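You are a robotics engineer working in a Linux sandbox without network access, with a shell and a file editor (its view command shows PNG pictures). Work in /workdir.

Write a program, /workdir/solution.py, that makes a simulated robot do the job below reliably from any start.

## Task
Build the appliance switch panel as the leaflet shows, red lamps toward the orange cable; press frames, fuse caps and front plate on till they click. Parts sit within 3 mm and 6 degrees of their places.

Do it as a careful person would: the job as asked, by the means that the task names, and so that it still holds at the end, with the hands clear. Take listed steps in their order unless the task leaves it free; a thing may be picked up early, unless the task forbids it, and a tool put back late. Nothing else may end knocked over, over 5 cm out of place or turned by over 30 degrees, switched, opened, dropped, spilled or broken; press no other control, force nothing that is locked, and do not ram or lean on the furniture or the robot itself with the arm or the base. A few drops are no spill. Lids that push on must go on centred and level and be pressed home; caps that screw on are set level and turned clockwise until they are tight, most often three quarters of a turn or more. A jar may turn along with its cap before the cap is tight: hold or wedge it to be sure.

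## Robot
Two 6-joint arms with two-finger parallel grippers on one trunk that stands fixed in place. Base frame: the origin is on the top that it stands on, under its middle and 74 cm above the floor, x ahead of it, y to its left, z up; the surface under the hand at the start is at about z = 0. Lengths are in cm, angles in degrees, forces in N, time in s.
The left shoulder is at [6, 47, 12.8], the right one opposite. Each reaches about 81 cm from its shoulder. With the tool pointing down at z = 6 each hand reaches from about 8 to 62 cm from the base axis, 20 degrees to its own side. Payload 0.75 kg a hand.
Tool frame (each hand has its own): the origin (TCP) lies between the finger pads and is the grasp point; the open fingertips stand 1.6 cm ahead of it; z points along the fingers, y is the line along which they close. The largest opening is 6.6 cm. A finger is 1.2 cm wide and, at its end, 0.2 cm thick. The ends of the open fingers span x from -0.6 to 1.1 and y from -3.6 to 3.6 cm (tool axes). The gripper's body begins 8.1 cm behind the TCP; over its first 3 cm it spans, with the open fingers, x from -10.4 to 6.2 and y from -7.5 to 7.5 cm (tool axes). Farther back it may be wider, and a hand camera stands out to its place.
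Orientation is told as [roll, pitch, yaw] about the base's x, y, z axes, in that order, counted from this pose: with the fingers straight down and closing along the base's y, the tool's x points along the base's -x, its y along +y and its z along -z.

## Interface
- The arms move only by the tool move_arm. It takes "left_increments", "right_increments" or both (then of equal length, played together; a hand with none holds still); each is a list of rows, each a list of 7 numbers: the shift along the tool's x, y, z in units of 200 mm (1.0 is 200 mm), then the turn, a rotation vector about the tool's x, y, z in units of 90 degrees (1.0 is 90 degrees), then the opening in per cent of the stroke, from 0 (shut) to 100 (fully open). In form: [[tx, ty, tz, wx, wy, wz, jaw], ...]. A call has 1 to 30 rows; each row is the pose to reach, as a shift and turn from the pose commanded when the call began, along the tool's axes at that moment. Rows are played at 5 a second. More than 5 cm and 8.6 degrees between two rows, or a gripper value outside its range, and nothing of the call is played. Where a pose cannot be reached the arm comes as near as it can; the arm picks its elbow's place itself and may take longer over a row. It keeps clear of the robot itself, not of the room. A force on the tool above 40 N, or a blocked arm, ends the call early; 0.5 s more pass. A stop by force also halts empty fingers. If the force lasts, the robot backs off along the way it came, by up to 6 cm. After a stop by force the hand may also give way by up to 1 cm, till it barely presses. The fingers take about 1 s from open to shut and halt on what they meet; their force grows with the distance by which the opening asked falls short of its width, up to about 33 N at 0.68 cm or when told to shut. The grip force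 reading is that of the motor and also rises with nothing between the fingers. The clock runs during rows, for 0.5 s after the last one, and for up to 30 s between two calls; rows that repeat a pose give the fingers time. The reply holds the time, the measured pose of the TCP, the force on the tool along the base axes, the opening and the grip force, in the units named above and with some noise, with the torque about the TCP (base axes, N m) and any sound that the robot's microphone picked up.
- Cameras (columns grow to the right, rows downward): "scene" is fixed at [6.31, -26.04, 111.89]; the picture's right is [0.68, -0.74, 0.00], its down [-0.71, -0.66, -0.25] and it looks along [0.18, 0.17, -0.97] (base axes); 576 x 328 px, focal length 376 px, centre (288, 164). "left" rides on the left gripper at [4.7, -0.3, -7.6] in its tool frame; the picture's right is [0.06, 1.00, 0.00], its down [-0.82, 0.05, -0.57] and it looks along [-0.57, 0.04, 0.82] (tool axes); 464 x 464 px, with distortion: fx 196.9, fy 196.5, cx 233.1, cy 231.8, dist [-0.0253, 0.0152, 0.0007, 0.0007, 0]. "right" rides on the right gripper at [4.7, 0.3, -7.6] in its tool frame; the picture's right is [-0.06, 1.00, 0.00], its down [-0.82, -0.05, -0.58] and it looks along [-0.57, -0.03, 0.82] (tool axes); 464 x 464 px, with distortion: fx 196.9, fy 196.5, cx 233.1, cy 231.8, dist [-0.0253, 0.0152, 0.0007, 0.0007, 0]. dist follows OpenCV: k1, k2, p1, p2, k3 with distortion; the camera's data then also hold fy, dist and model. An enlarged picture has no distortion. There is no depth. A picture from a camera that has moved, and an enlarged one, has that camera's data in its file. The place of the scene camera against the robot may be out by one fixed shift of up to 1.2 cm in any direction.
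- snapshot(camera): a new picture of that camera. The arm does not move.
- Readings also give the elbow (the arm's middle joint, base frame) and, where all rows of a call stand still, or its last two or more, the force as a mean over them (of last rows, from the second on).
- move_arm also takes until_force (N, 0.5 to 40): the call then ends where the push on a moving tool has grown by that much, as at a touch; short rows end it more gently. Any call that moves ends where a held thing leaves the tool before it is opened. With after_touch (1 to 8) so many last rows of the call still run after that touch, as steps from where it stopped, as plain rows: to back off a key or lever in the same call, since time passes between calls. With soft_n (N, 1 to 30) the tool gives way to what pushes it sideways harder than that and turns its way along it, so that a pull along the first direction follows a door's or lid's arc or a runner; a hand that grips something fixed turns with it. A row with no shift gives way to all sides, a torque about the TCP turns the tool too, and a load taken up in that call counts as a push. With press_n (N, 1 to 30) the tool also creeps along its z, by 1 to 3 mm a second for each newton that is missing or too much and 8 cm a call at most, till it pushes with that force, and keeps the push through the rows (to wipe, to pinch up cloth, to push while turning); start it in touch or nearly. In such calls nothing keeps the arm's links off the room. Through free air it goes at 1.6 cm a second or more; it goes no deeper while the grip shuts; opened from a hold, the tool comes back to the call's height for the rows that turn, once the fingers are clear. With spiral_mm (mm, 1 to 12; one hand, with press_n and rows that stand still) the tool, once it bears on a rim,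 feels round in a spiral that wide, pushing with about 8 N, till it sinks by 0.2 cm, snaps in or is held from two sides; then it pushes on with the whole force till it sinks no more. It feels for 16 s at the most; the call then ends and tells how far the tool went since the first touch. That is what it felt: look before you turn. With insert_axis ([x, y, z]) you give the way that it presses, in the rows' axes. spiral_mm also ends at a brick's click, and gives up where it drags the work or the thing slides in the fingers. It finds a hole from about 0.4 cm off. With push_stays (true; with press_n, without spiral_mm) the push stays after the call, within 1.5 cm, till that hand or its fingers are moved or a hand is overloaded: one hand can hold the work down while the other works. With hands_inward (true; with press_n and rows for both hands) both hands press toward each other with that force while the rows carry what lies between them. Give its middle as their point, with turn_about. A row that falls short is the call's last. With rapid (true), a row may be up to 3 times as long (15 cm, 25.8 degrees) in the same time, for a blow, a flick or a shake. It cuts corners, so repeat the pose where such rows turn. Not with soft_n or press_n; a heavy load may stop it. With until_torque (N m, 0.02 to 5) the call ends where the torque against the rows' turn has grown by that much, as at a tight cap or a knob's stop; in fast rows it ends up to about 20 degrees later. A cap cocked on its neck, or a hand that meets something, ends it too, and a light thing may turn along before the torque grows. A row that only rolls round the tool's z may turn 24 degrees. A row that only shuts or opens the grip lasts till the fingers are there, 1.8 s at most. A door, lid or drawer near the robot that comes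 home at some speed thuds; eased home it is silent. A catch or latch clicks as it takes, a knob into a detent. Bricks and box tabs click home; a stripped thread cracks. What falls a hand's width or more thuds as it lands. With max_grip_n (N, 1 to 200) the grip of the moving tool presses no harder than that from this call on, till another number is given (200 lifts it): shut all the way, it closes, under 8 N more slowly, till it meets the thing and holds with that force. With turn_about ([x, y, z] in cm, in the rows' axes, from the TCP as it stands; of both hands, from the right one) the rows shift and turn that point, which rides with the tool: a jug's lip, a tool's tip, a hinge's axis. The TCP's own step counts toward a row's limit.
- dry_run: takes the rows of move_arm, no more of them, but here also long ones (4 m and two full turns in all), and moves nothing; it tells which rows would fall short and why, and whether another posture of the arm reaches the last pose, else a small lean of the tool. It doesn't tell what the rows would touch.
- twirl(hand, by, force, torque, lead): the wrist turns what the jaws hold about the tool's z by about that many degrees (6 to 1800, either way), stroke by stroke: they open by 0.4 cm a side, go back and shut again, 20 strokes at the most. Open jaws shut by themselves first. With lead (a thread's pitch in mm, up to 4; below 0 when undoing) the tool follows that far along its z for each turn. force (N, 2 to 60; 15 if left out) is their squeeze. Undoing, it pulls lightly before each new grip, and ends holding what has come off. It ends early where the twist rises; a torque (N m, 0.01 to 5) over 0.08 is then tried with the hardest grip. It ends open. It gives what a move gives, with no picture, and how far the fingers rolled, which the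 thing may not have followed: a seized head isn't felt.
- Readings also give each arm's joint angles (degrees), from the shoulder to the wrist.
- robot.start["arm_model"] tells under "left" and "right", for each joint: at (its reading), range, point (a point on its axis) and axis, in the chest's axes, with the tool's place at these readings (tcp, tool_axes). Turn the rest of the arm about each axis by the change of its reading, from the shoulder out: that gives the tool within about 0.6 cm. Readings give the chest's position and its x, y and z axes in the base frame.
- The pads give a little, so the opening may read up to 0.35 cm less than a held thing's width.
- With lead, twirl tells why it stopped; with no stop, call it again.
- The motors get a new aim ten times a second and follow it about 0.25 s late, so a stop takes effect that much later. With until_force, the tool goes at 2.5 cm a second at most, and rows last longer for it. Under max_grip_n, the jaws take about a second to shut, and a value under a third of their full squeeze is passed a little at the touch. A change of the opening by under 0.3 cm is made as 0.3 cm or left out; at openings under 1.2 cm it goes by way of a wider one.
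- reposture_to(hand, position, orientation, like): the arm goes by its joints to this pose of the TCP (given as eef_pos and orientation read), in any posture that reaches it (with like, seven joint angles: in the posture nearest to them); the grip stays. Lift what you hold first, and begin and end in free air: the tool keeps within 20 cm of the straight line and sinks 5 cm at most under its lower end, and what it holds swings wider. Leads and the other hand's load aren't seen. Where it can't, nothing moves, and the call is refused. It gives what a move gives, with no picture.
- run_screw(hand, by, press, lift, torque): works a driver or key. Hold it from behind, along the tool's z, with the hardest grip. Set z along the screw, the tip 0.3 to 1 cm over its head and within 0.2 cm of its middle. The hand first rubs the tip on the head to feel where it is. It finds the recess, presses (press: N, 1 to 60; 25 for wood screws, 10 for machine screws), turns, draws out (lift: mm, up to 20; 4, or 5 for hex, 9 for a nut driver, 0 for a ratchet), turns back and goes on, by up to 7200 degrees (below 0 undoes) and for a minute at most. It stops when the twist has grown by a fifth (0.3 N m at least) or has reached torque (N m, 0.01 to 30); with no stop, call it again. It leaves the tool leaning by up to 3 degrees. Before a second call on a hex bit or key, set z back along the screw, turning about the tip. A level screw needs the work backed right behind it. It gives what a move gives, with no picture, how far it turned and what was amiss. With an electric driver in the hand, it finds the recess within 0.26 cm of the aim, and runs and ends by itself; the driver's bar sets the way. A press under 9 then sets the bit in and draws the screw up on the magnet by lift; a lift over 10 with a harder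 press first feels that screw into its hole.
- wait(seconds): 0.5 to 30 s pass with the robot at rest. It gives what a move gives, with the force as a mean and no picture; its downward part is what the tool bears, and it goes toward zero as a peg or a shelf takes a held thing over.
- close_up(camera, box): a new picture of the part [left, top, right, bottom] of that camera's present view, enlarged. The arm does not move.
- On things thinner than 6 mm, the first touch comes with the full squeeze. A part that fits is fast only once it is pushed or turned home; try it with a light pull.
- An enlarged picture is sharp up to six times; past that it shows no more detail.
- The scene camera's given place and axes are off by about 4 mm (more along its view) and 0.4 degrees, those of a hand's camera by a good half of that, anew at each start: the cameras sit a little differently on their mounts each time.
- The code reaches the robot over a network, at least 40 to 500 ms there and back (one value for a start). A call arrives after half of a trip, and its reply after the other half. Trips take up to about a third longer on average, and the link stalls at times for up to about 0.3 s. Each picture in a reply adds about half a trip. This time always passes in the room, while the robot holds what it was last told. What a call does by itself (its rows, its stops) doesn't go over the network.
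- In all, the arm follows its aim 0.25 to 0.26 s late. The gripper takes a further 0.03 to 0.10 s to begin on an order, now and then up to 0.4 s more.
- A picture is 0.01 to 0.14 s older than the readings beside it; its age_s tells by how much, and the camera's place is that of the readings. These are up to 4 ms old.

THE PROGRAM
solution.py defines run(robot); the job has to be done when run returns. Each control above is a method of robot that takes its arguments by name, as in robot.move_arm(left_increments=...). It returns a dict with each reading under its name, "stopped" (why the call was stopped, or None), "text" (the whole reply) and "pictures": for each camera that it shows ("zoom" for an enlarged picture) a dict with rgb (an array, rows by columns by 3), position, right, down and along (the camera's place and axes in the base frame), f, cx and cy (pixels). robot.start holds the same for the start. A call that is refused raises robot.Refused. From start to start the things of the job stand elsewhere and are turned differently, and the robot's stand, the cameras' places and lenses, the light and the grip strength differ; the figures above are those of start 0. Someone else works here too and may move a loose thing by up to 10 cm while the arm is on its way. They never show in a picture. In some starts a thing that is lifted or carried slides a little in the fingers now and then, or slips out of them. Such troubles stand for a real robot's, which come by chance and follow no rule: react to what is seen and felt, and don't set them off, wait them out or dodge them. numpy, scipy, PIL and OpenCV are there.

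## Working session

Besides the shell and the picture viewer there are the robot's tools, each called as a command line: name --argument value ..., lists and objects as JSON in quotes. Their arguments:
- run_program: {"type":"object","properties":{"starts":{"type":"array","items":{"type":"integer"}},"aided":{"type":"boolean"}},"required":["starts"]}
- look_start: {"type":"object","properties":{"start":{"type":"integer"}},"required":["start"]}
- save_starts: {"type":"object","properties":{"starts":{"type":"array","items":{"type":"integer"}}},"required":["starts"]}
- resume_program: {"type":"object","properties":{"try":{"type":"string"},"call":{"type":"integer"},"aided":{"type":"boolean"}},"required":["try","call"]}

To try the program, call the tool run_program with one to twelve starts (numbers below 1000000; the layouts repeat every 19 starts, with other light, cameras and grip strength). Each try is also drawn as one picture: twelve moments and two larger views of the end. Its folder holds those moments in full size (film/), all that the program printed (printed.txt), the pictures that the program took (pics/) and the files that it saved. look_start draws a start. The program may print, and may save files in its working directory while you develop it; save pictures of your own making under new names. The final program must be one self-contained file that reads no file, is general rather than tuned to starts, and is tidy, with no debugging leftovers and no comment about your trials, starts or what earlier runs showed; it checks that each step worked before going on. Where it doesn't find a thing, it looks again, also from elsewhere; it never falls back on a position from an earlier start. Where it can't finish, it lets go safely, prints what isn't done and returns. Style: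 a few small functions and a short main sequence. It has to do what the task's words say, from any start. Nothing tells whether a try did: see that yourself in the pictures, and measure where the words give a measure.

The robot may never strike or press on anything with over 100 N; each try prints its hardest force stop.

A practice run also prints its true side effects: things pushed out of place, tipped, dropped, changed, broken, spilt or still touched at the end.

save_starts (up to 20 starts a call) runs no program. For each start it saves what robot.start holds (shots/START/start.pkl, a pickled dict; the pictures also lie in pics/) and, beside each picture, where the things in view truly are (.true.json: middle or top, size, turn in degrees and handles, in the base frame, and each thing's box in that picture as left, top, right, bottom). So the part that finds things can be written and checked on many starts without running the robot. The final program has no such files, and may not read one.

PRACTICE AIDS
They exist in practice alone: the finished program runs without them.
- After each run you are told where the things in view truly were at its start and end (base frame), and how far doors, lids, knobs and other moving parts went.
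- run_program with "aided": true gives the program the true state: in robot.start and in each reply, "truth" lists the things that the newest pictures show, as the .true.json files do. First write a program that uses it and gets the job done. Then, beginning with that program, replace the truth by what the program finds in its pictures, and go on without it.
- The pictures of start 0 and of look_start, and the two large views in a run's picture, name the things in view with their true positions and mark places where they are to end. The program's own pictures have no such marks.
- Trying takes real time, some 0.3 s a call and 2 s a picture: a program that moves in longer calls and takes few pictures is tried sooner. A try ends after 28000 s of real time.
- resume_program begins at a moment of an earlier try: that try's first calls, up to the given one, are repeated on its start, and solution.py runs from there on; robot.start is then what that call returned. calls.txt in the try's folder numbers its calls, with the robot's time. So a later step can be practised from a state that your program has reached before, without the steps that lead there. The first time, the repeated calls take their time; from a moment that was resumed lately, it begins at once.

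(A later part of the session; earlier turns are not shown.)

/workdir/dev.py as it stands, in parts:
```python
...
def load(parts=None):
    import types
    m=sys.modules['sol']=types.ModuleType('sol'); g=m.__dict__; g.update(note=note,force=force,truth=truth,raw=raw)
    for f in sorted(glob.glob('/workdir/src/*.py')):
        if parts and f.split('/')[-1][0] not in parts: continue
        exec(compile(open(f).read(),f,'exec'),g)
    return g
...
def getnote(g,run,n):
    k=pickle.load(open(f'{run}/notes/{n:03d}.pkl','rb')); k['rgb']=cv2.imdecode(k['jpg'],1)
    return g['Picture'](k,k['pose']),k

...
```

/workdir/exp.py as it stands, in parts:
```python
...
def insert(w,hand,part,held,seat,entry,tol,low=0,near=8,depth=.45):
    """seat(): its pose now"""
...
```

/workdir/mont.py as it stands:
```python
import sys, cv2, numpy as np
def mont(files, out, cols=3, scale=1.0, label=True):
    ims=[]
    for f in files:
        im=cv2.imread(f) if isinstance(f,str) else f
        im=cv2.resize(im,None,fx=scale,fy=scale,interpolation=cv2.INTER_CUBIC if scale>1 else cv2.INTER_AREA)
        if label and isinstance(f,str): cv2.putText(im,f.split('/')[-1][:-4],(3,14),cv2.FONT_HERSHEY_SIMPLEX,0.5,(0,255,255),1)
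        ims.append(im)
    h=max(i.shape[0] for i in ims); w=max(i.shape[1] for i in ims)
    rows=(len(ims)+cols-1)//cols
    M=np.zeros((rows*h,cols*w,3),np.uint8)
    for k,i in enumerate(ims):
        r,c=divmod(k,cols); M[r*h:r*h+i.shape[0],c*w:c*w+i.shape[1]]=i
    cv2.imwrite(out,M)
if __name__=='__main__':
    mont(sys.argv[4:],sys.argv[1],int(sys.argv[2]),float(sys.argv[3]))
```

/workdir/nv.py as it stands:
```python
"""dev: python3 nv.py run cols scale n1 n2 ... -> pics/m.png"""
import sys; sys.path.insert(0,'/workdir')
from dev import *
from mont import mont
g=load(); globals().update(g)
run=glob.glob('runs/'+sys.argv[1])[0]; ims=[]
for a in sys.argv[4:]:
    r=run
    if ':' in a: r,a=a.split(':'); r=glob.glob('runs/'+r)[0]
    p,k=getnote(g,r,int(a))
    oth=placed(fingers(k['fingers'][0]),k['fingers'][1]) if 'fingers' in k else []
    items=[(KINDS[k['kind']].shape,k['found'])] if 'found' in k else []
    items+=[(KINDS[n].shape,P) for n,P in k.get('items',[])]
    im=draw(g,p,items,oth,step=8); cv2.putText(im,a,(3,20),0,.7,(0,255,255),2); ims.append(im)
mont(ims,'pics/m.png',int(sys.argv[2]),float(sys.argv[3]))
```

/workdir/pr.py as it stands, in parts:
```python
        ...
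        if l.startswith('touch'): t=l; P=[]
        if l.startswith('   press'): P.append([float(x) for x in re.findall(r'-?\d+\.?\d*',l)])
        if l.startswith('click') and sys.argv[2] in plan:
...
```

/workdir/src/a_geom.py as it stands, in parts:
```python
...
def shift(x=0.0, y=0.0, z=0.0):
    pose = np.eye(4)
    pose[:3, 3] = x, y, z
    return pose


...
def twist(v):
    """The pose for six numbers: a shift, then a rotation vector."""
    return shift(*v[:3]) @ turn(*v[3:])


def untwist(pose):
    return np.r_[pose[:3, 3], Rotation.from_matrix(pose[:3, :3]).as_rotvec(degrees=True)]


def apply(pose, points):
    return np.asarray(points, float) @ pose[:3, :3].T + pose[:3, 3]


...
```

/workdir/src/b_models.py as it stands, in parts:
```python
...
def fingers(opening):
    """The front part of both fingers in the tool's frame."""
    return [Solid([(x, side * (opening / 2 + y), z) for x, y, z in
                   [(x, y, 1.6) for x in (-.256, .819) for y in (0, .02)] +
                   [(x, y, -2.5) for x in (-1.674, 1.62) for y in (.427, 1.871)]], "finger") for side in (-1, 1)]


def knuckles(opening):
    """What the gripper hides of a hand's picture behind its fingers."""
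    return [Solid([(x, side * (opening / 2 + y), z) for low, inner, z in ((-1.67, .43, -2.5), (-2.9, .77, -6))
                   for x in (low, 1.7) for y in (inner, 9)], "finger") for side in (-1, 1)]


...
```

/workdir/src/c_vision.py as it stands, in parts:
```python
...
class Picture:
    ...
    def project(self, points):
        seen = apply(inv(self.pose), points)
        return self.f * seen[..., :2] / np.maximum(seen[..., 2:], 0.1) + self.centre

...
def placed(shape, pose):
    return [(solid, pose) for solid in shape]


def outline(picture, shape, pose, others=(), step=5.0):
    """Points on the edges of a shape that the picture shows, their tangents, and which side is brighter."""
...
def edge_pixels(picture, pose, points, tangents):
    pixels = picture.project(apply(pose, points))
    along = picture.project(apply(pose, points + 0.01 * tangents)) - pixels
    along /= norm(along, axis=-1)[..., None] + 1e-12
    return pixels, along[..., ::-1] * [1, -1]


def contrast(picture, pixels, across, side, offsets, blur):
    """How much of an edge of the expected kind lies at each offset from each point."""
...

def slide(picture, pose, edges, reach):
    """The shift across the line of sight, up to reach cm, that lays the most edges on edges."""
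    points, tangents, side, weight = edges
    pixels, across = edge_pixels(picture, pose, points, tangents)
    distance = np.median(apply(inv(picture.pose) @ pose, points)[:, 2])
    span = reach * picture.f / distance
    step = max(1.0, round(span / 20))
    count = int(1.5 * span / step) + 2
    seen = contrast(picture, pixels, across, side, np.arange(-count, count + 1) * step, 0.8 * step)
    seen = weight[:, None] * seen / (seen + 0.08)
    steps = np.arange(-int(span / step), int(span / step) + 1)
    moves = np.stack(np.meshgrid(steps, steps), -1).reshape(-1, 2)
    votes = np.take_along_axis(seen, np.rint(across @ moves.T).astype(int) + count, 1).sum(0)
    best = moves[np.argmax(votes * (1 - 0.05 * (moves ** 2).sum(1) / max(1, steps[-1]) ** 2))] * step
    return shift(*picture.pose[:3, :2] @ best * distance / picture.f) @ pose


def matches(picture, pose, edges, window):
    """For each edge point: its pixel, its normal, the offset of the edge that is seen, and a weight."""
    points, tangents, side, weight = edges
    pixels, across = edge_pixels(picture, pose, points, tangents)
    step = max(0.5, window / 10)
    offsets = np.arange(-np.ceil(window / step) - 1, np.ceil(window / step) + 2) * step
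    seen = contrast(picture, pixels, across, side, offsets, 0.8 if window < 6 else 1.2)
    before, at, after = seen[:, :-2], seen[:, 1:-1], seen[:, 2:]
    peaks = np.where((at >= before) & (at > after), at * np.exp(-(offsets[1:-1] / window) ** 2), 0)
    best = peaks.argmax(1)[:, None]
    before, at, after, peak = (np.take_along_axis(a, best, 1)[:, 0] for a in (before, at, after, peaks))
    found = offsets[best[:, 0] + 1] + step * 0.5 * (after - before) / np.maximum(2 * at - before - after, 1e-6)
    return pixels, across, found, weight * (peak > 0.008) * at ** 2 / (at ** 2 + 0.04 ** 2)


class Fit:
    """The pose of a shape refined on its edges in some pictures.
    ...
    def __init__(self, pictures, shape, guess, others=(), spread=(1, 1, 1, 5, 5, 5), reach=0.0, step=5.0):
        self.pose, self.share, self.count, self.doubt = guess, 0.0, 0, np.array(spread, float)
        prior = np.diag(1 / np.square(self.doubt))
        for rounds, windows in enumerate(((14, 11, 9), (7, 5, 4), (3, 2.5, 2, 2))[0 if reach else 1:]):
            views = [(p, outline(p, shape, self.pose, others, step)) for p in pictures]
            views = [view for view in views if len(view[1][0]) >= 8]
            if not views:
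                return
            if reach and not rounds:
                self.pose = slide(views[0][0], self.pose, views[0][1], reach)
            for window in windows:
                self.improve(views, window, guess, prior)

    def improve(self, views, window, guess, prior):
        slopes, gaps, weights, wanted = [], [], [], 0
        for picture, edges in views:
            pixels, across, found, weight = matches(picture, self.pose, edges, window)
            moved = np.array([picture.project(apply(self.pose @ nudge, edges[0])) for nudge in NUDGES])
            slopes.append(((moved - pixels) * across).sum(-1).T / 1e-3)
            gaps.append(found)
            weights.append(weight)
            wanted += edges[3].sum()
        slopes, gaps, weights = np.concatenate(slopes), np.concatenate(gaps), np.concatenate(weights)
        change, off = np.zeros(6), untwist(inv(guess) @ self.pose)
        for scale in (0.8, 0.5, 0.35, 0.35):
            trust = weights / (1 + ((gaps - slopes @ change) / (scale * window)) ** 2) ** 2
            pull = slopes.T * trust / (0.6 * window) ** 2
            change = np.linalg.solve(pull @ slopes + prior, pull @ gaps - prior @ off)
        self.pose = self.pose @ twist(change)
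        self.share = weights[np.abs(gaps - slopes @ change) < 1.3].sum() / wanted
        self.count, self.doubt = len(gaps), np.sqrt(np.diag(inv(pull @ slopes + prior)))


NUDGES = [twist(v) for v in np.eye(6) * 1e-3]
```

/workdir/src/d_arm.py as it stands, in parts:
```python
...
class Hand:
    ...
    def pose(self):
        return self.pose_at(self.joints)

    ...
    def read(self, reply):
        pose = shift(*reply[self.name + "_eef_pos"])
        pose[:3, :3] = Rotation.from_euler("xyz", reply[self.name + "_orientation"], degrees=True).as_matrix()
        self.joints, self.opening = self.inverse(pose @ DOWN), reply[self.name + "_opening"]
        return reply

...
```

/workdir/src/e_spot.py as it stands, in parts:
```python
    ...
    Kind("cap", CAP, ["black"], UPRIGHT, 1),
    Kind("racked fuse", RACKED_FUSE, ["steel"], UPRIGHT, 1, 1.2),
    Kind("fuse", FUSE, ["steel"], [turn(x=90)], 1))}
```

View /workdir/pics/m.png

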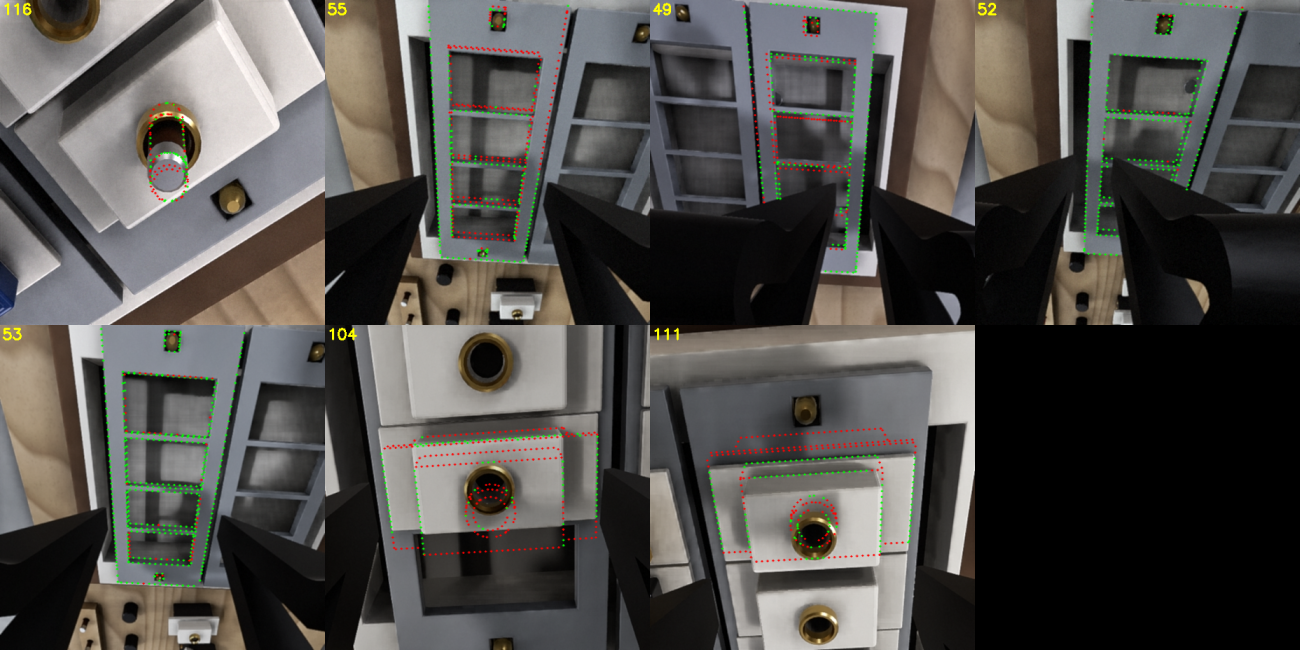

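```bash
cd /workdir; mkdir -p old; cp -r src old/src026; python3 - <<'E'
s=open('src/c_vision.py').read()
a=s.index('def slide(');b=s.index('def matches(')
s=s[:a]+'''def slopes_of(picture, pose, points, pixels, across):
    """How many pixels each edge point moves across its edge for each of the six ways to change a pose."""
    moved = np.array([picture.project(apply(pose @ nudge, points)) for nudge in NUDGES])
    return ((moved - pixels) * across).sum(-1).T / 1e-3


def slide(picture, pose, edges, reach):
    """The pose shifted, by up to a reach along each of its axes, so that the most edges lie on edges."""
    points, tangents, side, weight = (column[::len(edges[0]) // 500 + 1] for column in edges)
    pixels, across = edge_pixels(picture, pose, points, tangents)
    slopes = slopes_of(picture, pose, points, pixels, across)[:, :3] * reach
    _, spans, ways = np.linalg.svd(slopes * np.sqrt(2 / len(points)), full_matrices=False)
    step = max(1.0, spans[0] / 20)
    ticks = [np.arange(-int(span / step), int(span / step) + 1) * step / (span + 1e-6) for span in spans]
    moves = np.stack(np.meshgrid(*ticks), -1).reshape(-1, 3) @ ways
    moves = moves[norm(moves, axis=1) < 1.1]
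    seen = contrast(picture, pixels, across, side, np.arange(-50, 51) * step, round(0.8 * step, 1))
    seen = weight[:, None] * seen / (seen + 0.08)
    votes = np.take_along_axis(seen, np.clip(np.rint(slopes @ moves.T / step).astype(int) + 50, 0, 100), 1).sum(0)
    return pose @ shift(*moves[np.argmax(votes * (1 - 0.05 * (moves ** 2).sum(1)))] * reach)


'''+s[b:]
s=s.replace('''                self.pose = slide(views[0][0], self.pose, views[0][1], reach)
            for window in windows:''','''                self.pose = slide(views[0][0], self.pose, views[0][1], reach * self.doubt[:3] / self.doubt[:3].max())
                windows = windows * (max(spread[3:]) > 3)
            for window in windows:''')
s=s.replace('''            moved = np.array([picture.project(apply(self.pose @ nudge, edges[0])) for nudge in NUDGES])
            slopes.append(((moved - pixels) * across).sum(-1).T / 1e-3)
''','''            slopes.append(slopes_of(picture, self.pose, edges[0], pixels, across))
''')
open('src/c_vision.py','w').write(s)
E
cat > held.py <<'E'
"""dev: refit the in-hand pictures from the pose at the grasp"""
import sys; sys.path.insert(0,'/workdir')
from dev import *
import os,re
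g=load(); globals().update({k:v for k,v in g.items() if k[0]!='_'}); cv2.setNumThreads(1)
def seqs(pat,kinds):
    for run in sorted(glob.glob('runs/'+pat)):
        cur=[]
        for l in open(run+'/log.txt'):
            if l.startswith('held'): cur.append(int(l.split('#')[1]))
            if l.startswith(('shut','saved')) and cur:
                k=pickle.load(open(f'{run}/notes/{cur[0]:03d}.pkl','rb'))
                if k['kind'] in kinds or kinds==['all']: yield run,cur
                cur=[]
def nominal(k):
    v=[float(x) for x in re.findall(r'-?\d+\.\d*',k['text'])]
    firm,slid=(v[0],v[1:7]),(v[7],v[8:14]); f=slid if firm[0]<.35 and slid[0]>firm[0]+.08 else firm
    pads=k['fingers'][1]@shift(*TIP); return inv(twist(np.array(f[1])))@inv(pads)@k['found']
if __name__=='__main__':
  for run,ns in seqs(sys.argv[1],sys.argv[2].split(',')):
    out=[]; P=None
    for n in ns[:4]:
        p,k=getnote(g,run,n)
        if P is None: P=nominal(k); M=inv(k['fingers'][1])@k['pose']; continue
        tool=k['pose']@inv(M); pads=tool@shift(*TIP); shape=moved(KINDS[k['kind']].shape,P); oth=placed(fingers(k['fingers'][0])+knuckles(k['fingers'][0]),tool)
        fits=[Fit([p],shape,pads,oth,s,r) for s,r in (((.15,.1,.15,.4,.5,.4),.25),((.5,.1,.5,.4,.5,.4),.8),((.5,.1,.5,.4,8,.4),.8))]
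        u=[untwist(inv(pads)@f.pose) for f in fits]
        out.append(f'#{n} '+' '.join(f'{f.share:.2f}'+(f'({x[0]:+.2f},{x[2]:+.2f}'+(f',{x[4]:+.0f})' if i==2 else ')') if i==0 or f.share>fits[0].share+.03 else '') for i,(f,x) in enumerate(zip(fits,u))))
    print(run[14:],k['kind'][:5],' | '.join(out))
E
time python3 held.py '026*' fuse
```

```text
0 fuse #120 0.47(-0.01,-0.02) 0.47 0.49 | #121 0.45(-0.07,+0.12) 0.52(-0.12,+0.23) 0.44
0 fuse #128 0.48(-0.09,+0.07) 0.48 0.48 | #129 0.45(-0.10,+0.09) 0.49(-0.15,+0.21) 0.47
0 fuse #135 0.51(-0.03,+0.00) 0.48 0.49 | #136 0.46(-0.09,+0.13) 0.49(-0.13,+0.21) 0.51(-0.13,+0.22,-0)
0 fuse #142 0.51(-0.08,+0.20) 0.53 0.51 | #143 0.53(-0.02,+0.05) 0.51 0.53
10 fuse #105 0.50(-0.03,+0.04) 0.45 0.47 | #106 0.47(-0.04,+0.05) 0.55(-0.16,+0.32) 0.46
10 fuse #113 0.51(-0.06,+0.12) 0.52 0.51 | #114 0.52(-0.08,+0.18) 0.54 0.48
10 fuse #120 0.47(-0.12,+0.20) 0.46 0.47 | #121 0.39(-0.08,+0.10) 0.51(-0.17,+0.32) 0.48(-0.13,+0.22,-1)
10 fuse #127 0.43(-0.17,+0.25) 0.47(-0.25,+0.41) 0.43 | #128 0.39(-0.16,+0.19) 0.43(-0.21,+0.30) 0.46(+0.02,-0.13,-3)
12 fuse #128 0.50(-0.13,+0.16) 0.54(-0.20,+0.34) 0.57(-0.06,+0.02,-2) | #129 0.57(-0.15,+0.23) 0.60 0.58
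12 fuse #136 0.50(-0.12,+0.13) 0.50 0.48 | #137 0.53(-0.11,+0.12) 0.51 0.52
12 fuse #143 0.50(-0.13,+0.06) 0.50 0.53 | #144 0.58(-0.12,+0.05) 0.57 0.63(-0.03,-0.13,-2)
12 fuse #150 0.55(-0.11,+0.25) 0.55 0.55 | #151 0.59(-0.05,+0.12) 0.52 0.63(+0.03,-0.03,-2)
13 fuse #127 0.53(-0.13,+0.15) 0.51 0.55 | #128 0.58(-0.14,+0.19) 0.61 0.60
13 fuse #135 0.52(-0.04,+0.06) 0.54 0.54 | #136 0.55(-0.03,+0.06) 0.57 0.56
13 fuse #142 0.53(-0.03,+0.04) 0.51 0.48 | #143 0.50(-0.01,+0.00) 0.50 0.52
13 fuse #149 0.50(-0.08,+0.16) 0.51 0.48 | #150 0.47(-0.05,+0.09) 0.48 0.50(+0.00,-0.03,-1)
15 fuse #121 0.34(+0.10,-0.05) 0.38(-0.47,+0.89) 0.67(-0.13,+0.22,-4) | #122 0.39(+0.01,-0.05) 0.47(-0.27,+0.39) 0.70(-0.14,+0.23,-4)
15 fuse #129 0.52(+0.01,-0.04) 0.52 0.53 | #130 0.52(-0.00,-0.00) 0.55 0.50
15 fuse #136 0.52(-0.11,+0.15) 0.54 0.49 | #137 0.56(-0.14,+0.23) 0.53 0.55
15 fuse #143 0.57(-0.05,+0.14) 0.53 0.51 | #144 0.51(-0.06,+0.17) 0.54(-0.07,+0.20) 0.49
18 fuse #124 0.37(-0.09,+0.08) 0.38 0.49(+0.11,-0.29,-3) | #125 0.42(-0.08,+0.06) 0.41 0.44
18 fuse #132 0.43(-0.05,+0.08) 0.42 0.53(+0.10,-0.19,-2) | #133 0.45(-0.08,+0.19) 0.47 0.47
18 fuse #139 0.40(-0.06,+0.07) 0.49(-0.20,+0.40) 0.47(-0.20,+0.39,-0) | #140 0.49(-0.05,+0.06) 0.45 0.50
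18 fuse #146 0.48(+0.04,-0.09) 0.51 0.49 | #147 0.43(+0.03,-0.07) 0.42 0.50(+0.09,-0.19,-1)
2 fuse #106 0.37(-0.06,+0.09) 0.38 0.44(+0.06,-0.11,-3) | #107 0.51(-0.07,+0.13) 0.47 0.52
2 fuse #114 0.49(-0.04,-0.07) 0.47 0.48 | #115 0.45(-0.06,-0.02) 0.52(-0.05,-0.03) 0.51(-0.26,+0.39,+3)
2 fuse #121 0.39(+0.01,-0.35) 0.34 0.44(-0.30,+0.29,+5) | #122 0.50(+0.02,-0.36) 0.45 0.59(-0.28,+0.26,+4)
2 fuse #128 0.37(-0.06,-0.01) 0.57(-0.19,+0.38) 0.57(-0.01,-0.00,-2) | #129 0.64(-0.14,+0.29) 0.65 0.65 | #131 0.28(-0.09,-0.01) 0.30 0.28
3 fuse #111 0.43(-0.08,+0.06) 0.46(-0.18,+0.29) 0.43 | #112 0.54(-0.09,+0.11) 0.55 0.54
3 fuse #119 0.54(-0.16,+0.21) 0.55 0.53 | #120 0.55(-0.13,+0.15) 0.55 0.56
3 fuse #126 0.49(-0.16,+0.23) 0.49 0.47 | #127 0.52(-0.10,+0.09) 0.56(-0.19,+0.30) 0.54
3 fuse #133 0.49(-0.15,+0.18) 0.48 0.49 | #134 0.53(-0.13,+0.14) 0.52 0.53
4 fuse #123 0.40(-0.12,+0.15) 0.42 0.38 | #124 0.32(-0.11,+0.14) 0.40(-0.41,+0.33) 0.39(-0.30,+0.10,-1)
4 fuse #133 0.54(-0.02,+0.02) 0.54 0.56 | #134 0.53(-0.02,+0.00) 0.53 0.53
4 fuse #140 0.46(-0.18,+0.23) 0.53(-0.24,+0.33) 0.54(-0.13,+0.12,-2) | #141 0.50(-0.16,+0.16) 0.56(-0.23,+0.32) 0.55(+0.06,-0.23,-4)
4 fuse #147 0.48(-0.12,+0.17) 0.52(-0.14,+0.20) 0.53(-0.13,+0.18,-0) | #148 0.53(-0.13,+0.20) 0.57(-0.15,+0.24) 0.56
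5 fuse #115 0.50(-0.10,+0.20) 0.56(-0.16,+0.32) 0.55(-0.08,+0.15,-2) | #116 0.56(-0.09,+0.17) 0.53 0.60(-0.02,+0.03,-2)
5 fuse #123 0.43(-0.07,+0.07) 0.47(-0.09,+0.13) 0.44 | #124 0.52(-0.07,+0.09) 0.52 0.50
5 fuse #130 0.47(-0.17,+0.24) 0.48 0.49 | #131 0.54(-0.14,+0.19) 0.54 0.54
5 fuse #137 0.54(-0.12,+0.16) 0.50 0.50 | #138 0.54(-0.12,+0.17) 0.50 0.48
7 fuse #113 0.48(-0.13,+0.16) 0.52(-0.16,+0.23) 0.47 | #114 0.53(-0.13,+0.18) 0.52 0.52
7 fuse #121 0.50(-0.07,-0.08) 0.50 0.56(-0.03,-0.16,-1) | #122 0.53(-0.07,-0.04) 0.53 0.56
7 fuse #128 0.54(-0.09,+0.20) 0.51 0.52 | #129 0.63(-0.03,+0.04) 0.63 0.62
7 fuse #135 0.57(-0.10,+0.14) 0.54 0.54 | #136 0.51(-0.08,+0.09) 0.54 0.52
9 fuse #111 0.56(-0.12,+0.25) 0.58 0.61(-0.09,+0.19,-1) | #112 0.55(-0.11,+0.24) 0.57 0.64(-0.08,+0.17,-2) | #114 0.24(+0.13,+0.03) 0.29(+0.06,-0.45) 0.43(-0.25,+0.14,+3)
9 fuse #121 0.53(-0.06,+0.11) 0.52 0.51 | #122 0.52(-0.09,+0.18) 0.54 0.54
9 fuse #128 0.47(-0.12,+0.10) 0.45 0.47 | #129 0.52(-0.07,-0.01) 0.51 0.51
9 fuse #135 0.46(-0.02,+0.08) 0.50(-0.04,+0.12) 0.51(+0.10,-0.19,-1) | #136 0.48(-0.03,+0.09) 0.53(-0.08,+0.20) 0.52(-0.08,+0.21,+0)
real	0m12.018s
user	0m20.857s
sys	0m0.282s
```

```bash
cd /workdir; cat > /tmp/t5.py <<'E'
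import sys; sys.path.insert(0,'/workdir')
from dev import *
import re,collections
R=collections.defaultdict(list)
for f in sorted(glob.glob('runs/026*/log.txt')):
    run=f[:-8]
    for l in open(f):
        if l.startswith('PLAN'): fam=re.search(r'(frame|switch|module|fuse|cap|plate) at',l).group(1); first=True
        if l.startswith('held'): n=int(l.split('#')[1])
        if l.startswith('over'): over=np.array([float(x) for x in re.findall(r'-?\d+\.\d*',l)][:3]); T=pickle.load(open(f'{run}/notes/{n:03d}.pkl','rb'))['fingers'][1]; y=T[:3,1]*[1,1,0]; y/=np.linalg.norm(y); x=np.cross(y,[0,0,-1]); A=np.array([x,y,[0,0,1]]); st=0
        if l.startswith(('peck','down','felt')):
            v=np.array([float(x) for x in re.findall(r'-?\d+\.\d*',l)][:3]); entry=dict(frame=.92,switch=2.15,module=2.15,fuse=1.63,cap=1.35)[fam]
            if l.startswith('peck') and first: R[fam,'in' if v[2]<entry-.3 else 'hit'].append(np.r_[A@over,A@v]); first=False
            if l.startswith('felt'): R[fam,'felt'].append(np.r_[A@over,A@v])
for k in sorted(R):
    v=np.array(R[k]); print(k,len(v),'over',v[:,:3].mean(0),v[:,:3].std(0),'then',v[:,3:].mean(0),v[:,3:].std(0))
print(np.array(R['fuse','hit']))
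E
python3 /tmp/t5.py
```

```text
('cap', 'felt') 8 over [0.01 0.04 1.62] [0.03 0.07 0.09] then [-0.24  0.05  0.25] [0.37 0.09 0.29]
('cap', 'hit') 2 over [ 0.01 -0.    1.55] [0.03 0.01 0.03] then [-0.14 -0.01  1.11] [0.05 0.02 0.02]
('cap', 'in') 45 over [0.   0.01 1.64] [0.05 0.05 0.08] then [ 0.   -0.    0.66] [0.09 0.05 0.17]
('frame', 'felt') 4 over [-0.   -0.02  1.17] [0.02 0.05 0.05] then [-0.18  0.06  0.1 ] [0.33 0.1  0.08]
('frame', 'hit') 4 over [-0.   -0.02  1.17] [0.02 0.05 0.05] then [-0.03  0.    0.83] [0.2  0.1  0.14]
('frame', 'in') 20 over [ 0.01 -0.01  1.2 ] [0.05 0.04 0.11] then [-0.02  0.    0.33] [0.05 0.04 0.11]
('fuse', 'felt') 13 over [0.01 0.02 1.94] [0.04 0.04 0.08] then [-0.22 -0.02  0.19] [0.28 0.1  0.51]
('fuse', 'hit') 10 over [0.   0.02 1.93] [0.04 0.03 0.08] then [-0.05  0.04  1.57] [0.08 0.08 0.2 ]
('fuse', 'in') 38 over [-0.    0.02  1.88] [0.04 0.05 0.07] then [-0.02 -0.01  1.  ] [0.08 0.05 0.18]
('module', 'felt') 15 over [-0.01 -0.02  2.44] [0.07 0.05 0.14] then [0.1  0.06 0.12] [0.24 0.08 0.56]
('module', 'hit') 14 over [-0.02 -0.02  2.44] [0.07 0.05 0.14] then [-0.02 -0.    2.1 ] [0.09 0.07 0.21]
('module', 'in') 34 over [ 0.   -0.01  2.45] [0.06 0.05 0.08] then [-0.02  0.03  1.47] [0.05 0.04 0.13]
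('switch', 'felt') 16 over [0.01 0.01 2.42] [0.06 0.03 0.07] then [-0.   -0.03 -0.1 ] [0.16 0.08 0.11]
('switch', 'hit') 15 over [0.02 0.01 2.43] [0.06 0.03 0.07] then [ 0.02 -0.01  1.99] [0.08 0.07 0.08]
('switch', 'in') 30 over [-0.01 -0.    2.41] [0.05 0.06 0.08] then [-0.03  0.01  1.56] [0.05 0.06 0.16]
[[ 0.06 -0.04  1.8   0.11  0.04  1.36]
 [-0.01  0.03  1.94 -0.02 -0.09  1.38]
 [-0.03  0.01  1.93 -0.12  0.06  1.6 ]
 [-0.03  0.02  2.02 -0.04  0.19  1.64]
 [-0.01  0.01  1.95  0.04  0.12  1.54]
 [ 0.08  0.01  1.81 -0.11 -0.04  1.71]
 [-0.06  0.06  2.02 -0.15  0.08  2.02]
 [ 0.02 -0.    1.85 -0.08  0.07  1.37]
 [ 0.01  0.04  1.99 -0.07 -0.02  1.37]
 [-0.02  0.08  2.04 -0.08  0.04  1.71]]
```

```bash
cd /workdir; cat > /tmp/t6.py <<'E'
import sys; sys.path.insert(0,'/workdir')
from dev import *
import re,collections
R=collections.defaultdict(list)
for f in sorted(glob.glob('runs/026*/log.txt')):
    L=open(f).read().split('\n')
    for i,l in enumerate(L):
        if l.startswith('shut') and L[i-2].startswith('recog'):
            zs=[]
            for m in (L[i-2],L[i-1]):
                kind=m[10:m.index('[')].strip(); v=[float(x) for x in re.findall(r'-?\d+\.?\d*',m)]; zs.append(v[:3])
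            if v[3]<10 and v[0]>19.5: R[kind].append(np.r_[zs[0][2],zs[1][2],np.subtract(zs[1],zs[0])])
g=load()
for k in sorted(R):
    v=np.array(R[k]); K=g['KINDS'][k]; z0=1.2+g['apply'](K.rests[0],K.middle)[2]; print(k,len(v),'nominal',round(z0,2),'err',v[:,:2].mean(0)-z0,v[:,:2].std(0),'2nd-1st',v[:,2:].mean(0),v[:,2:].std(0))
E
python3 /tmp/t6.py; python3 nv.py 026_start5 4 0.8 115 116 130 131
```

```text
black switch 5 nominal 3.04 err [0.14 0.12] [0.08 0.07] 2nd-1st [-0.01  0.01 -0.01] [0.01 0.01 0.02]
blue switch 5 nominal 3.04 err [0.18 0.17] [0.06 0.07] 2nd-1st [ 0.03 -0.01 -0.01] [0.02 0.03 0.01]
cap 47 nominal 2.05 err [0.16 0.15] [0.12 0.14] 2nd-1st [ 0.01 -0.   -0.01] [0.05 0.05 0.08]
frame 25 nominal 2.3 err [0.08 0.07] [0.07 0.08] 2nd-1st [ 0.   -0.   -0.01] [0.02 0.02 0.02]
fuse module 48 nominal 3.24 err [0.15 0.12] [0.12 0.13] 2nd-1st [ 0.01 -0.   -0.03] [0.02 0.03 0.04]
green switch 8 nominal 3.04 err [0.18 0.17] [0.06 0.07] 2nd-1st [ 0.02 -0.01 -0.01] [0.02 0.02 0.02]
plate 11 nominal 3.85 err [0.05 0.08] [0.22 0.22] 2nd-1st [-0.01 -0.12  0.03] [0.02 0.22 0.02]
yellow switch 8 nominal 3.04 err [0.15 0.13] [0.06 0.06] 2nd-1st [ 0.01 -0.   -0.01] [0.02 0.02 0.02]
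```

View /workdir/pics/m.png

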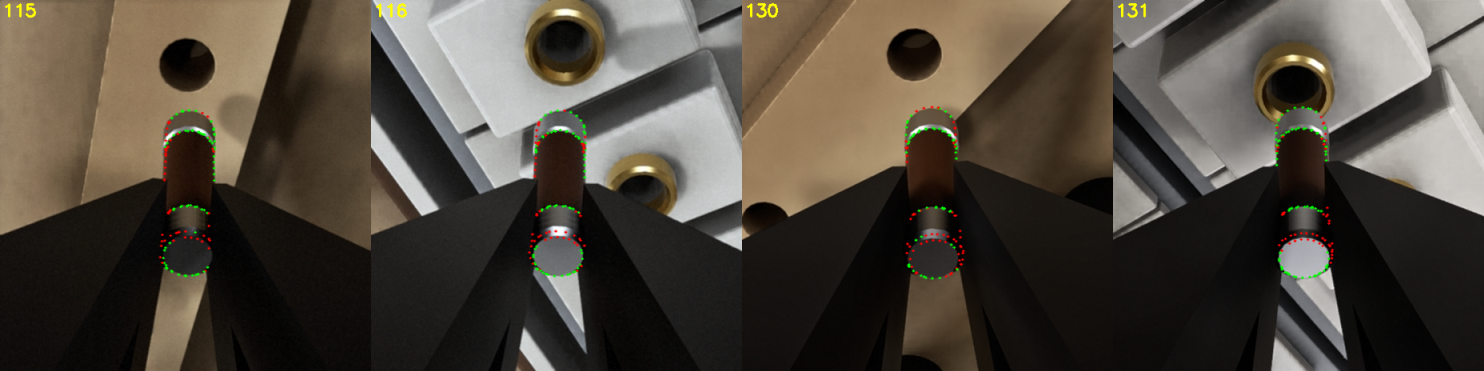

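```bash
cd /workdir; cat > /tmp/t7.py <<'E'
import sys; sys.path.insert(0,'/workdir')
from dev import *
from mont import mont
g=load(); globals().update({k:v for k,v in g.items() if k[0]!='_'})
ims=[]
for run,n in (('026_start5',116),('026_start7',129),('026_start12',151),('026_start4',134),('026_start2',129)):
    p,k=getnote(g,'runs/'+run,n)
    im=cv2.resize((p.rgb[:,:,::-1]**.6*255).astype(np.uint8),None,fx=3,fy=3,interpolation=cv2.INTER_CUBIC)
    e=outline(p,FUSE,k['found'],(),7)
    for q in p.project(apply(k['found'],e[0])): cv2.circle(im,tuple(np.rint(q*3-.5).astype(int).tolist()),1,(0,255,0),-1)
    c=(p.project(apply(k['found'],(0,0,1.27)))*3).astype(int); ims.append(im[c[1]-330:c[1]+380,c[0]-140:c[0]+140])
mont(ims,'pics/m.png',5,1)
E
python3 /tmp/t7.py
```

```text
(no output)
```

View /workdir/pics/m.png

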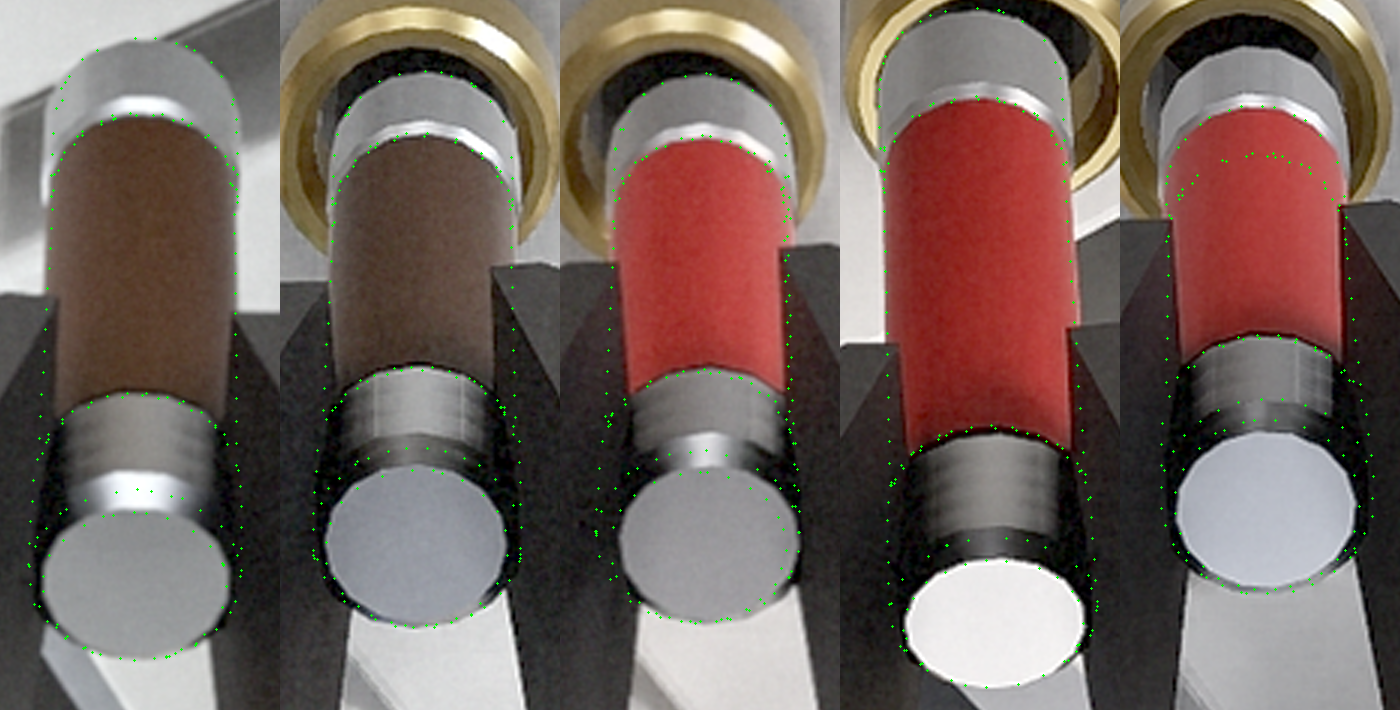

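```bash
cd /workdir; cat > /tmp/t6.py <<'E'
import sys; sys.path.insert(0,'/workdir')
from dev import *
import re,collections
g=load()
for f in sorted(glob.glob('runs/'+sys.argv[1]+'/log.txt')):
    L=[l for l in open(f).read().split('\n') if not l.startswith('colour')]; R=collections.defaultdict(list)
    for i,l in enumerate(L):
        if l.startswith('shut') and L[i-2].startswith('recog'):
            zs=[]
            for m in (L[i-2],L[i-1]):
                kind=m[10:m.index('[')].strip(); v=[float(x) for x in re.findall(r'-?\d+\.?\d*',m)]; zs.append(v[2])
            K=g['KINDS'][kind]; z0=1.2+g['apply'](K.rests[0],K.middle)[2]
            if v[3]<10 and v[0]>19.5: R[kind].append(np.array(zs)-z0)
    print(f[5:16],'module',np.mean(R['fuse module']).round(2),'cap',np.array(R['cap'])[:,1],'fuse',np.array(R['racked fuse']).T.ravel())
E
python3 /tmp/t6.py '026*'
```

```text
026_start0/ module -0.12 cap [ 0.12 -0.05  0.02  0.09] fuse [-0.1  -0.01 -0.12  0.02 -0.12 -0.14 -0.03  0.  ]
026_start10 module 0.33 cap [0.43 0.47 0.52 0.58] fuse [0.1  0.23 0.2  0.18 0.26 0.17 0.21 0.25]
026_start12 module 0.21 cap [0.11 0.14 0.12 0.11] fuse [0.21 0.22 0.15 0.19 0.11 0.11 0.11 0.19]
026_start13 module 0.05 cap [ 0.03  0.05 -0.04  0.13] fuse [ 0.15  0.12  0.05  0.06  0.07  0.08 -0.01  0.02]
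026_start15 module 0.24 cap [0.05 0.09 0.09 0.23] fuse [0.22 0.3  0.28 0.19 0.21 0.32 0.17 0.18]
026_start18 module 0.13 cap [0.25 0.14 0.19 0.27] fuse [ 0.04  0.09  0.07  0.11 -0.04 -0.01  0.15 -0.04]
026_start2/ module 0.24 cap [0.2  0.14 0.36] fuse [0.26 0.15 0.17 0.17 0.15 0.19 0.13 0.17]
026_start3/ module 0.17 cap [0.21 0.11 0.07 0.19] fuse [0.24 0.18 0.13 0.18 0.23 0.17 0.05 0.15]
026_start4/ module 0.02 cap [-0.01  0.07  0.16  0.12] fuse [ 0.18  0.17 -0.02  0.12  0.01  0.07  0.2   0.    0.13  0.02]
026_start5/ module 0.03 cap [ 0.03  0.07 -0.03  0.03] fuse [ 0.01  0.17  0.09  0.02 -0.07  0.11  0.01 -0.01]
026_start7/ module 0.19 cap [0.07 0.06 0.   0.29] fuse [0.15 0.15 0.1  0.11 0.09 0.12 0.1  0.07]
026_start9/ module 0.13 cap [0.17 0.11 0.25 0.3 ] fuse [ 0.22  0.19  0.13  0.09  0.12  0.19  0.13 -0.06]
```

```bash
cd /workdir; grep -B6 -A2 "^MISHAP the fingers" runs/026_start4/log.txt | cut -c1-120; grep -B7 -A1 "^MISHAP it slipped" runs/026_start13/log.txt | grep -v -E "^(held|shut)" | cut -c1-130; for s in 2 12 18; do grep -B5 -A1 "^MISHAP it is not" runs/026_start$s/log.txt | cut -c1-100| grep -v saved; done; sed -n 76,79p runs/026_start13/calls.txt | cut -c1-150
```

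```text
colour 0.03
PLAN red fuse at x -3, y 1.27 in the box [ 23.91 -17.39   3.09] right -18 0.6 2.34 True [-3.    1.27  0.9 ]
recognise racked fuse [ 23.88 -17.32   3.24] 1 2 0.64 0.63 #128
colour 0.62
recognise racked fuse [ 23.97 -17.38   3.28] 1 15 0.60 0.64 #129
shut 0.0 [0.06 0.05 0.42]
MISHAP the fingers did not close on it
PLAN red fuse at x -3, y 1.27 in the box [ 23.97 -17.38   3.28] right -18 0.6 2.33 True [-3.    1.27  0.9 ]
recognise racked fuse [ 23.81 -17.35   3.06] 1 -23 0.63 0.76 #130
PLAN frame at x 3, y 0 in the box [36.62 21.72  2.3 ] left 6 5.7 1.15 True [3. 0. 0.]
recognise frame [36.74 21.73  2.36] 0 0 0.90 0.80 #31
recognise frame [36.73 21.73  2.34] 0 0 0.89 0.79 #32
  [78] move_arm  122.8 | heard: thud / stopped in row 6 (left hand): the held thing left the tool; the commanded pose is now the m
MISHAP it slipped out of the fingers
scan [37.34 19.36  2.  ] #35
--
PLAN yellow switch at x 3, y -3.81 in the box [16.71 17.83  1.98] left -30 2.0 6.21 False [13.  4.  0.]
recognise yellow switch [16.79 17.67  2.31] 77 -10 0.76 0.85 #78
recognise yellow switch [16.77 17.71  2.33] 77 -11 0.62 0.74 #79
  [251] move_arm  378.0 | stopped in row 22 (left hand): the held thing left the tool; the commanded pose is now the measured one
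MISHAP it slipped out of the fingers
scan [13.75  4.21  2.  ] #82
PLAN black switch at x 3, y -1.27 in the box [26.86 36.55  3.03] left -6 3.17 2.56 True [ 3.   -1.27
recognise black switch [27.03 36.45  3.1 ] 34 11 0.03 0.01 #58
scan [26.86 36.55  2.  ] #59
recognise black switch [33.99 34.77  3.15] 1 12 0.84 0.88 #60
MISHAP it is not where it was seen
PLAN black switch at x 3, y -1.27 in the box [33.99 34.77  3.15] left 12 3.17 1.43 True [ 3.   -1.27
PLAN green switch at x 3, y 1.27 in the box [28.45 39.99  3.13] left -6 3.17 1.18 True [ 3.    1.27 
recognise green switch [28.39 40.25  2.77] 19 90 -0.00 0.05 #63
scan [28.45 39.99  2.  ] #64
recognise green switch [26.93 32.81  3.15] 0 100 0.85 0.90 #65
MISHAP it is not where it was seen
PLAN green switch at x 3, y 1.27 in the box [26.93 32.81  3.15] left -6 3.17 1.17 True [ 3.    1.27 
PLAN black switch at x 3, y -1.27 in the box [21.11  6.66  3.21] right -6 3.17 1.32 True [ 3.   -1.2
recognise black switch [19.82  6.64  3.19] 2 179 0.07 0.07 #69
scan [21.11  6.66  2.  ] #70
recognise black switch [28.68  5.86  3.  ] 1 164 0.83 0.93 #71
MISHAP it is not where it was seen
PLAN black switch at x 3, y -1.27 in the box [28.68  5.86  3.  ] right -12 3.17 1.55 True [ 3.   -1.
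76 120.1 s move_arm
77 120.3 s close_up
78 122.8 s move_arm
79 127.3 s move_arm
```

```bash
cd /workdir; grep -E "^(box|calibrate)" runs/026_start12/log.txt | head -3 | cut -c1-100; for s in 0 2 3 4 5 7 9 10 12 13 15 18; do python3 - $s <<'E'
import sys,re,numpy as np
L=[l for l in open(f'runs/026_start{sys.argv[1]}/log.txt') if l.startswith('panel')]
out=[]
for l in L:
    v=[float(x) for x in re.findall(r'-?\d+\.?\d*',l.replace('float64',''))]
    if max(v[:2])<.42 or np.hypot(v[3],v[4])>.45: out.append(f'#{int(v[-1])} {max(v[:2]):.2f} n{int(v[2])} ({v[3]},{v[4]})')
print(sys.argv[1],'; '.join(out))
E
done; grep -m2 "   truth" runs/026_start12/log.txt; grep -A22 "^layout 12\|^12\b" truth_all.txt | grep -i "switch box"; head -3 truth_all.txt
```

```text
box [np.float64(0.85), np.float64(0.47), np.float64(0.71), np.float64(0.4)] [0.9999243021011353, 0.5
calibrate left 0 0 25 0.86
calibrate left -90 20 25 0.86
0 #197 0.25 n1231 (0.01,-0.01)
2 
3 #198 0.41 n307 (0.06,-0.14); #200 0.28 n1039 (-0.14,0.1)
4 #51 0.38 n891 (-0.01,-0.02); #200 0.40 n322 (0.03,-0.08)
5 #53 0.40 n873 (0.02,0.0); #54 0.39 n1530 (0.02,-0.06); #110 0.30 n1103 (0.13,-0.08); #190 0.33 n296 (-0.01,-0.1)
7 #188 0.39 n296 (0.04,-0.04)
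9 #123 0.41 n1884 (-0.21,0.06); #188 0.38 n459 (0.01,-0.04)
10 #50 0.40 n1075 (-0.01,-0.03); #180 0.38 n309 (-0.05,-0.02)
12 #203 0.36 n270 (-0.01,0.1); #205 0.16 n922 (-0.11,0.02); #206 0.30 n902 (0.43,0.28)
13 #202 0.32 n291 (-0.1,0.0)
15 #57 0.41 n1480 (-0.01,-0.0); #198 0.25 n1204 (-0.12,0.02); #199 0.28 n1318 (-0.07,0.37)
18 #52 0.27 n955 (0.14,0.09); #53 0.30 n1229 (0.18,-0.04); #60 0.32 n1185 (0.16,-0.09); #89 0.41 n1342 (-0.01,-0.06); #96 0.37 n1278 (0.01,-0.05); #98 0.33 n1269 (0.09,0.11); #199 0.37 n269 (0.05,-0.0); #201 0.27 n1074 (-0.03,-0.04); #202 0.16 n1255 (-0.59,-0.44)
   truth [36.91  0.87  7.06] [('grid frame', [36.5, 1.0, 7.0], 90.0, 0)]
   truth [36.94  0.81  7.04] [('grid frame', [36.5, 0.9, 6.9], 90.0, 0)]
== start 0 [28.83, 0.5, 23.11] [29.37, -35.59, 27.05] [  6.31 -26.04 111.89] 375.5 196.9 196.9 [6.0, 47.0, -4.8] [0.0, 0.01, 12.8]
    cartridge fuse [23.0, -35.9, 2.5] [0.6, 0.6, 2.5] -90.0 0 [1.2, 3.7] 
    cartridge fuse [23.0, -32.3, 2.5] [0.6, 0.6, 2.5] -90.0 0 [1.2, 3.7] 
```

```bash
cd /workdir; grep -E "^   truth" runs/026_start12/log.txt | cut -c1-110 | awk 'NR%3==0'; grep -B1 -A3 "^STUCK\|stopped in" runs/026_start12/log.txt | tail -12 | cut -c1-140; awk '/^PLAN plate/{p=1} p' runs/026_start12/log.txt | grep -E "^(cover|touch|   press|click)" | cut -c1-100
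```

```text
   truth [30.97  0.73  7.08] [('grid frame', [30.6, 0.9, 7.0], -90.0, 0)]
   truth [36.95  2.06  7.05] [('hood switch', [36.5, 2.2, 6.9], -90.0, 0), ('grid frame', [36.5, 0.9, 6.9], 90
   truth [30.96  4.57  7.16] [('fuse module', [30.6, 4.7, 7.1], -90.0, 0)]
   truth [31.27 -2.77  7.2 ] [('fuse module', [30.7, -2.7, 7.1], 91.0, 0)]
   truth [31.18 -0.27  8.85] [('cartridge f', [30.6, -0.1, 8.8], 43.0, 0), ('fuse module', [30.7, -0.2, 7.1], 
   truth [31.06  4.82  9.59] [('cartridge f', [30.6, 4.9, 8.8], 15.0, 0), ('fuse cap', [30.6, 5.0, 9.6], 15.0,
   truth [31.24 -0.24  9.55] [('cartridge f', [30.7, -0.1, 8.8], 58.0, 0)]
   truth [31.25 -2.71  9.6 ] [('cartridge f', [30.7, -2.6, 8.8], 33.0, 0)]
--
peck [0.04 0.12 2.03] [-1.7 -2.5  7.6]
  [385] move_arm spiral 570.5 | the right tool went since the first touch: [-0.05, -0.13, -2.08] / stopped in row 5 (right hand): it sank an
felt [-0.02  0.01 -0.04] [ 0.2 -0.2  2.3]
seated fuse module 0.64 [-0.01 -0.08  0.01 -1.54 -0.1   0.14] #124
   truth [31.27 -2.77  7.2 ] [('fuse module', [30.7, -2.7, 7.1], 91.0, 0)]
--
touch [0.5  0.11 1.43] [  2.6 -15.5  34.9]
  [709] move_arm  1000.9 | stops so far: 1, the hardest at 42 N / stopped in row 2 (right hand): the force on the tool passed its limit at 4
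   press 0.5 [35.    0.73 11.44] [1.5 2.6 1.2] False
click False [0.52 0.11 1.38]
panel [np.float64(0.28), np.float64(0.3)] 902 [ 0.43  0.28  0.02 -0.22 -0.25  0.05] #206
cover [ 0.   -0.01  3.06  0.16 -0.67 -0.17] [-1.2 -0.9  0.7]
cover [-0.04  0.08  1.96 -0.32 -0.46  0.08] [-1.   0.3 14.4]
cover [ 0.    0.12  1.91  0.32 -0.17 -0.13] [ 0.1  1.6 23.7]
touch [0.5  0.11 1.43] [  2.6 -15.5  34.9]
   press 0.5 [35.    0.73 11.44] [1.5 2.6 1.2] False
click False [0.52 0.11 1.38]
```

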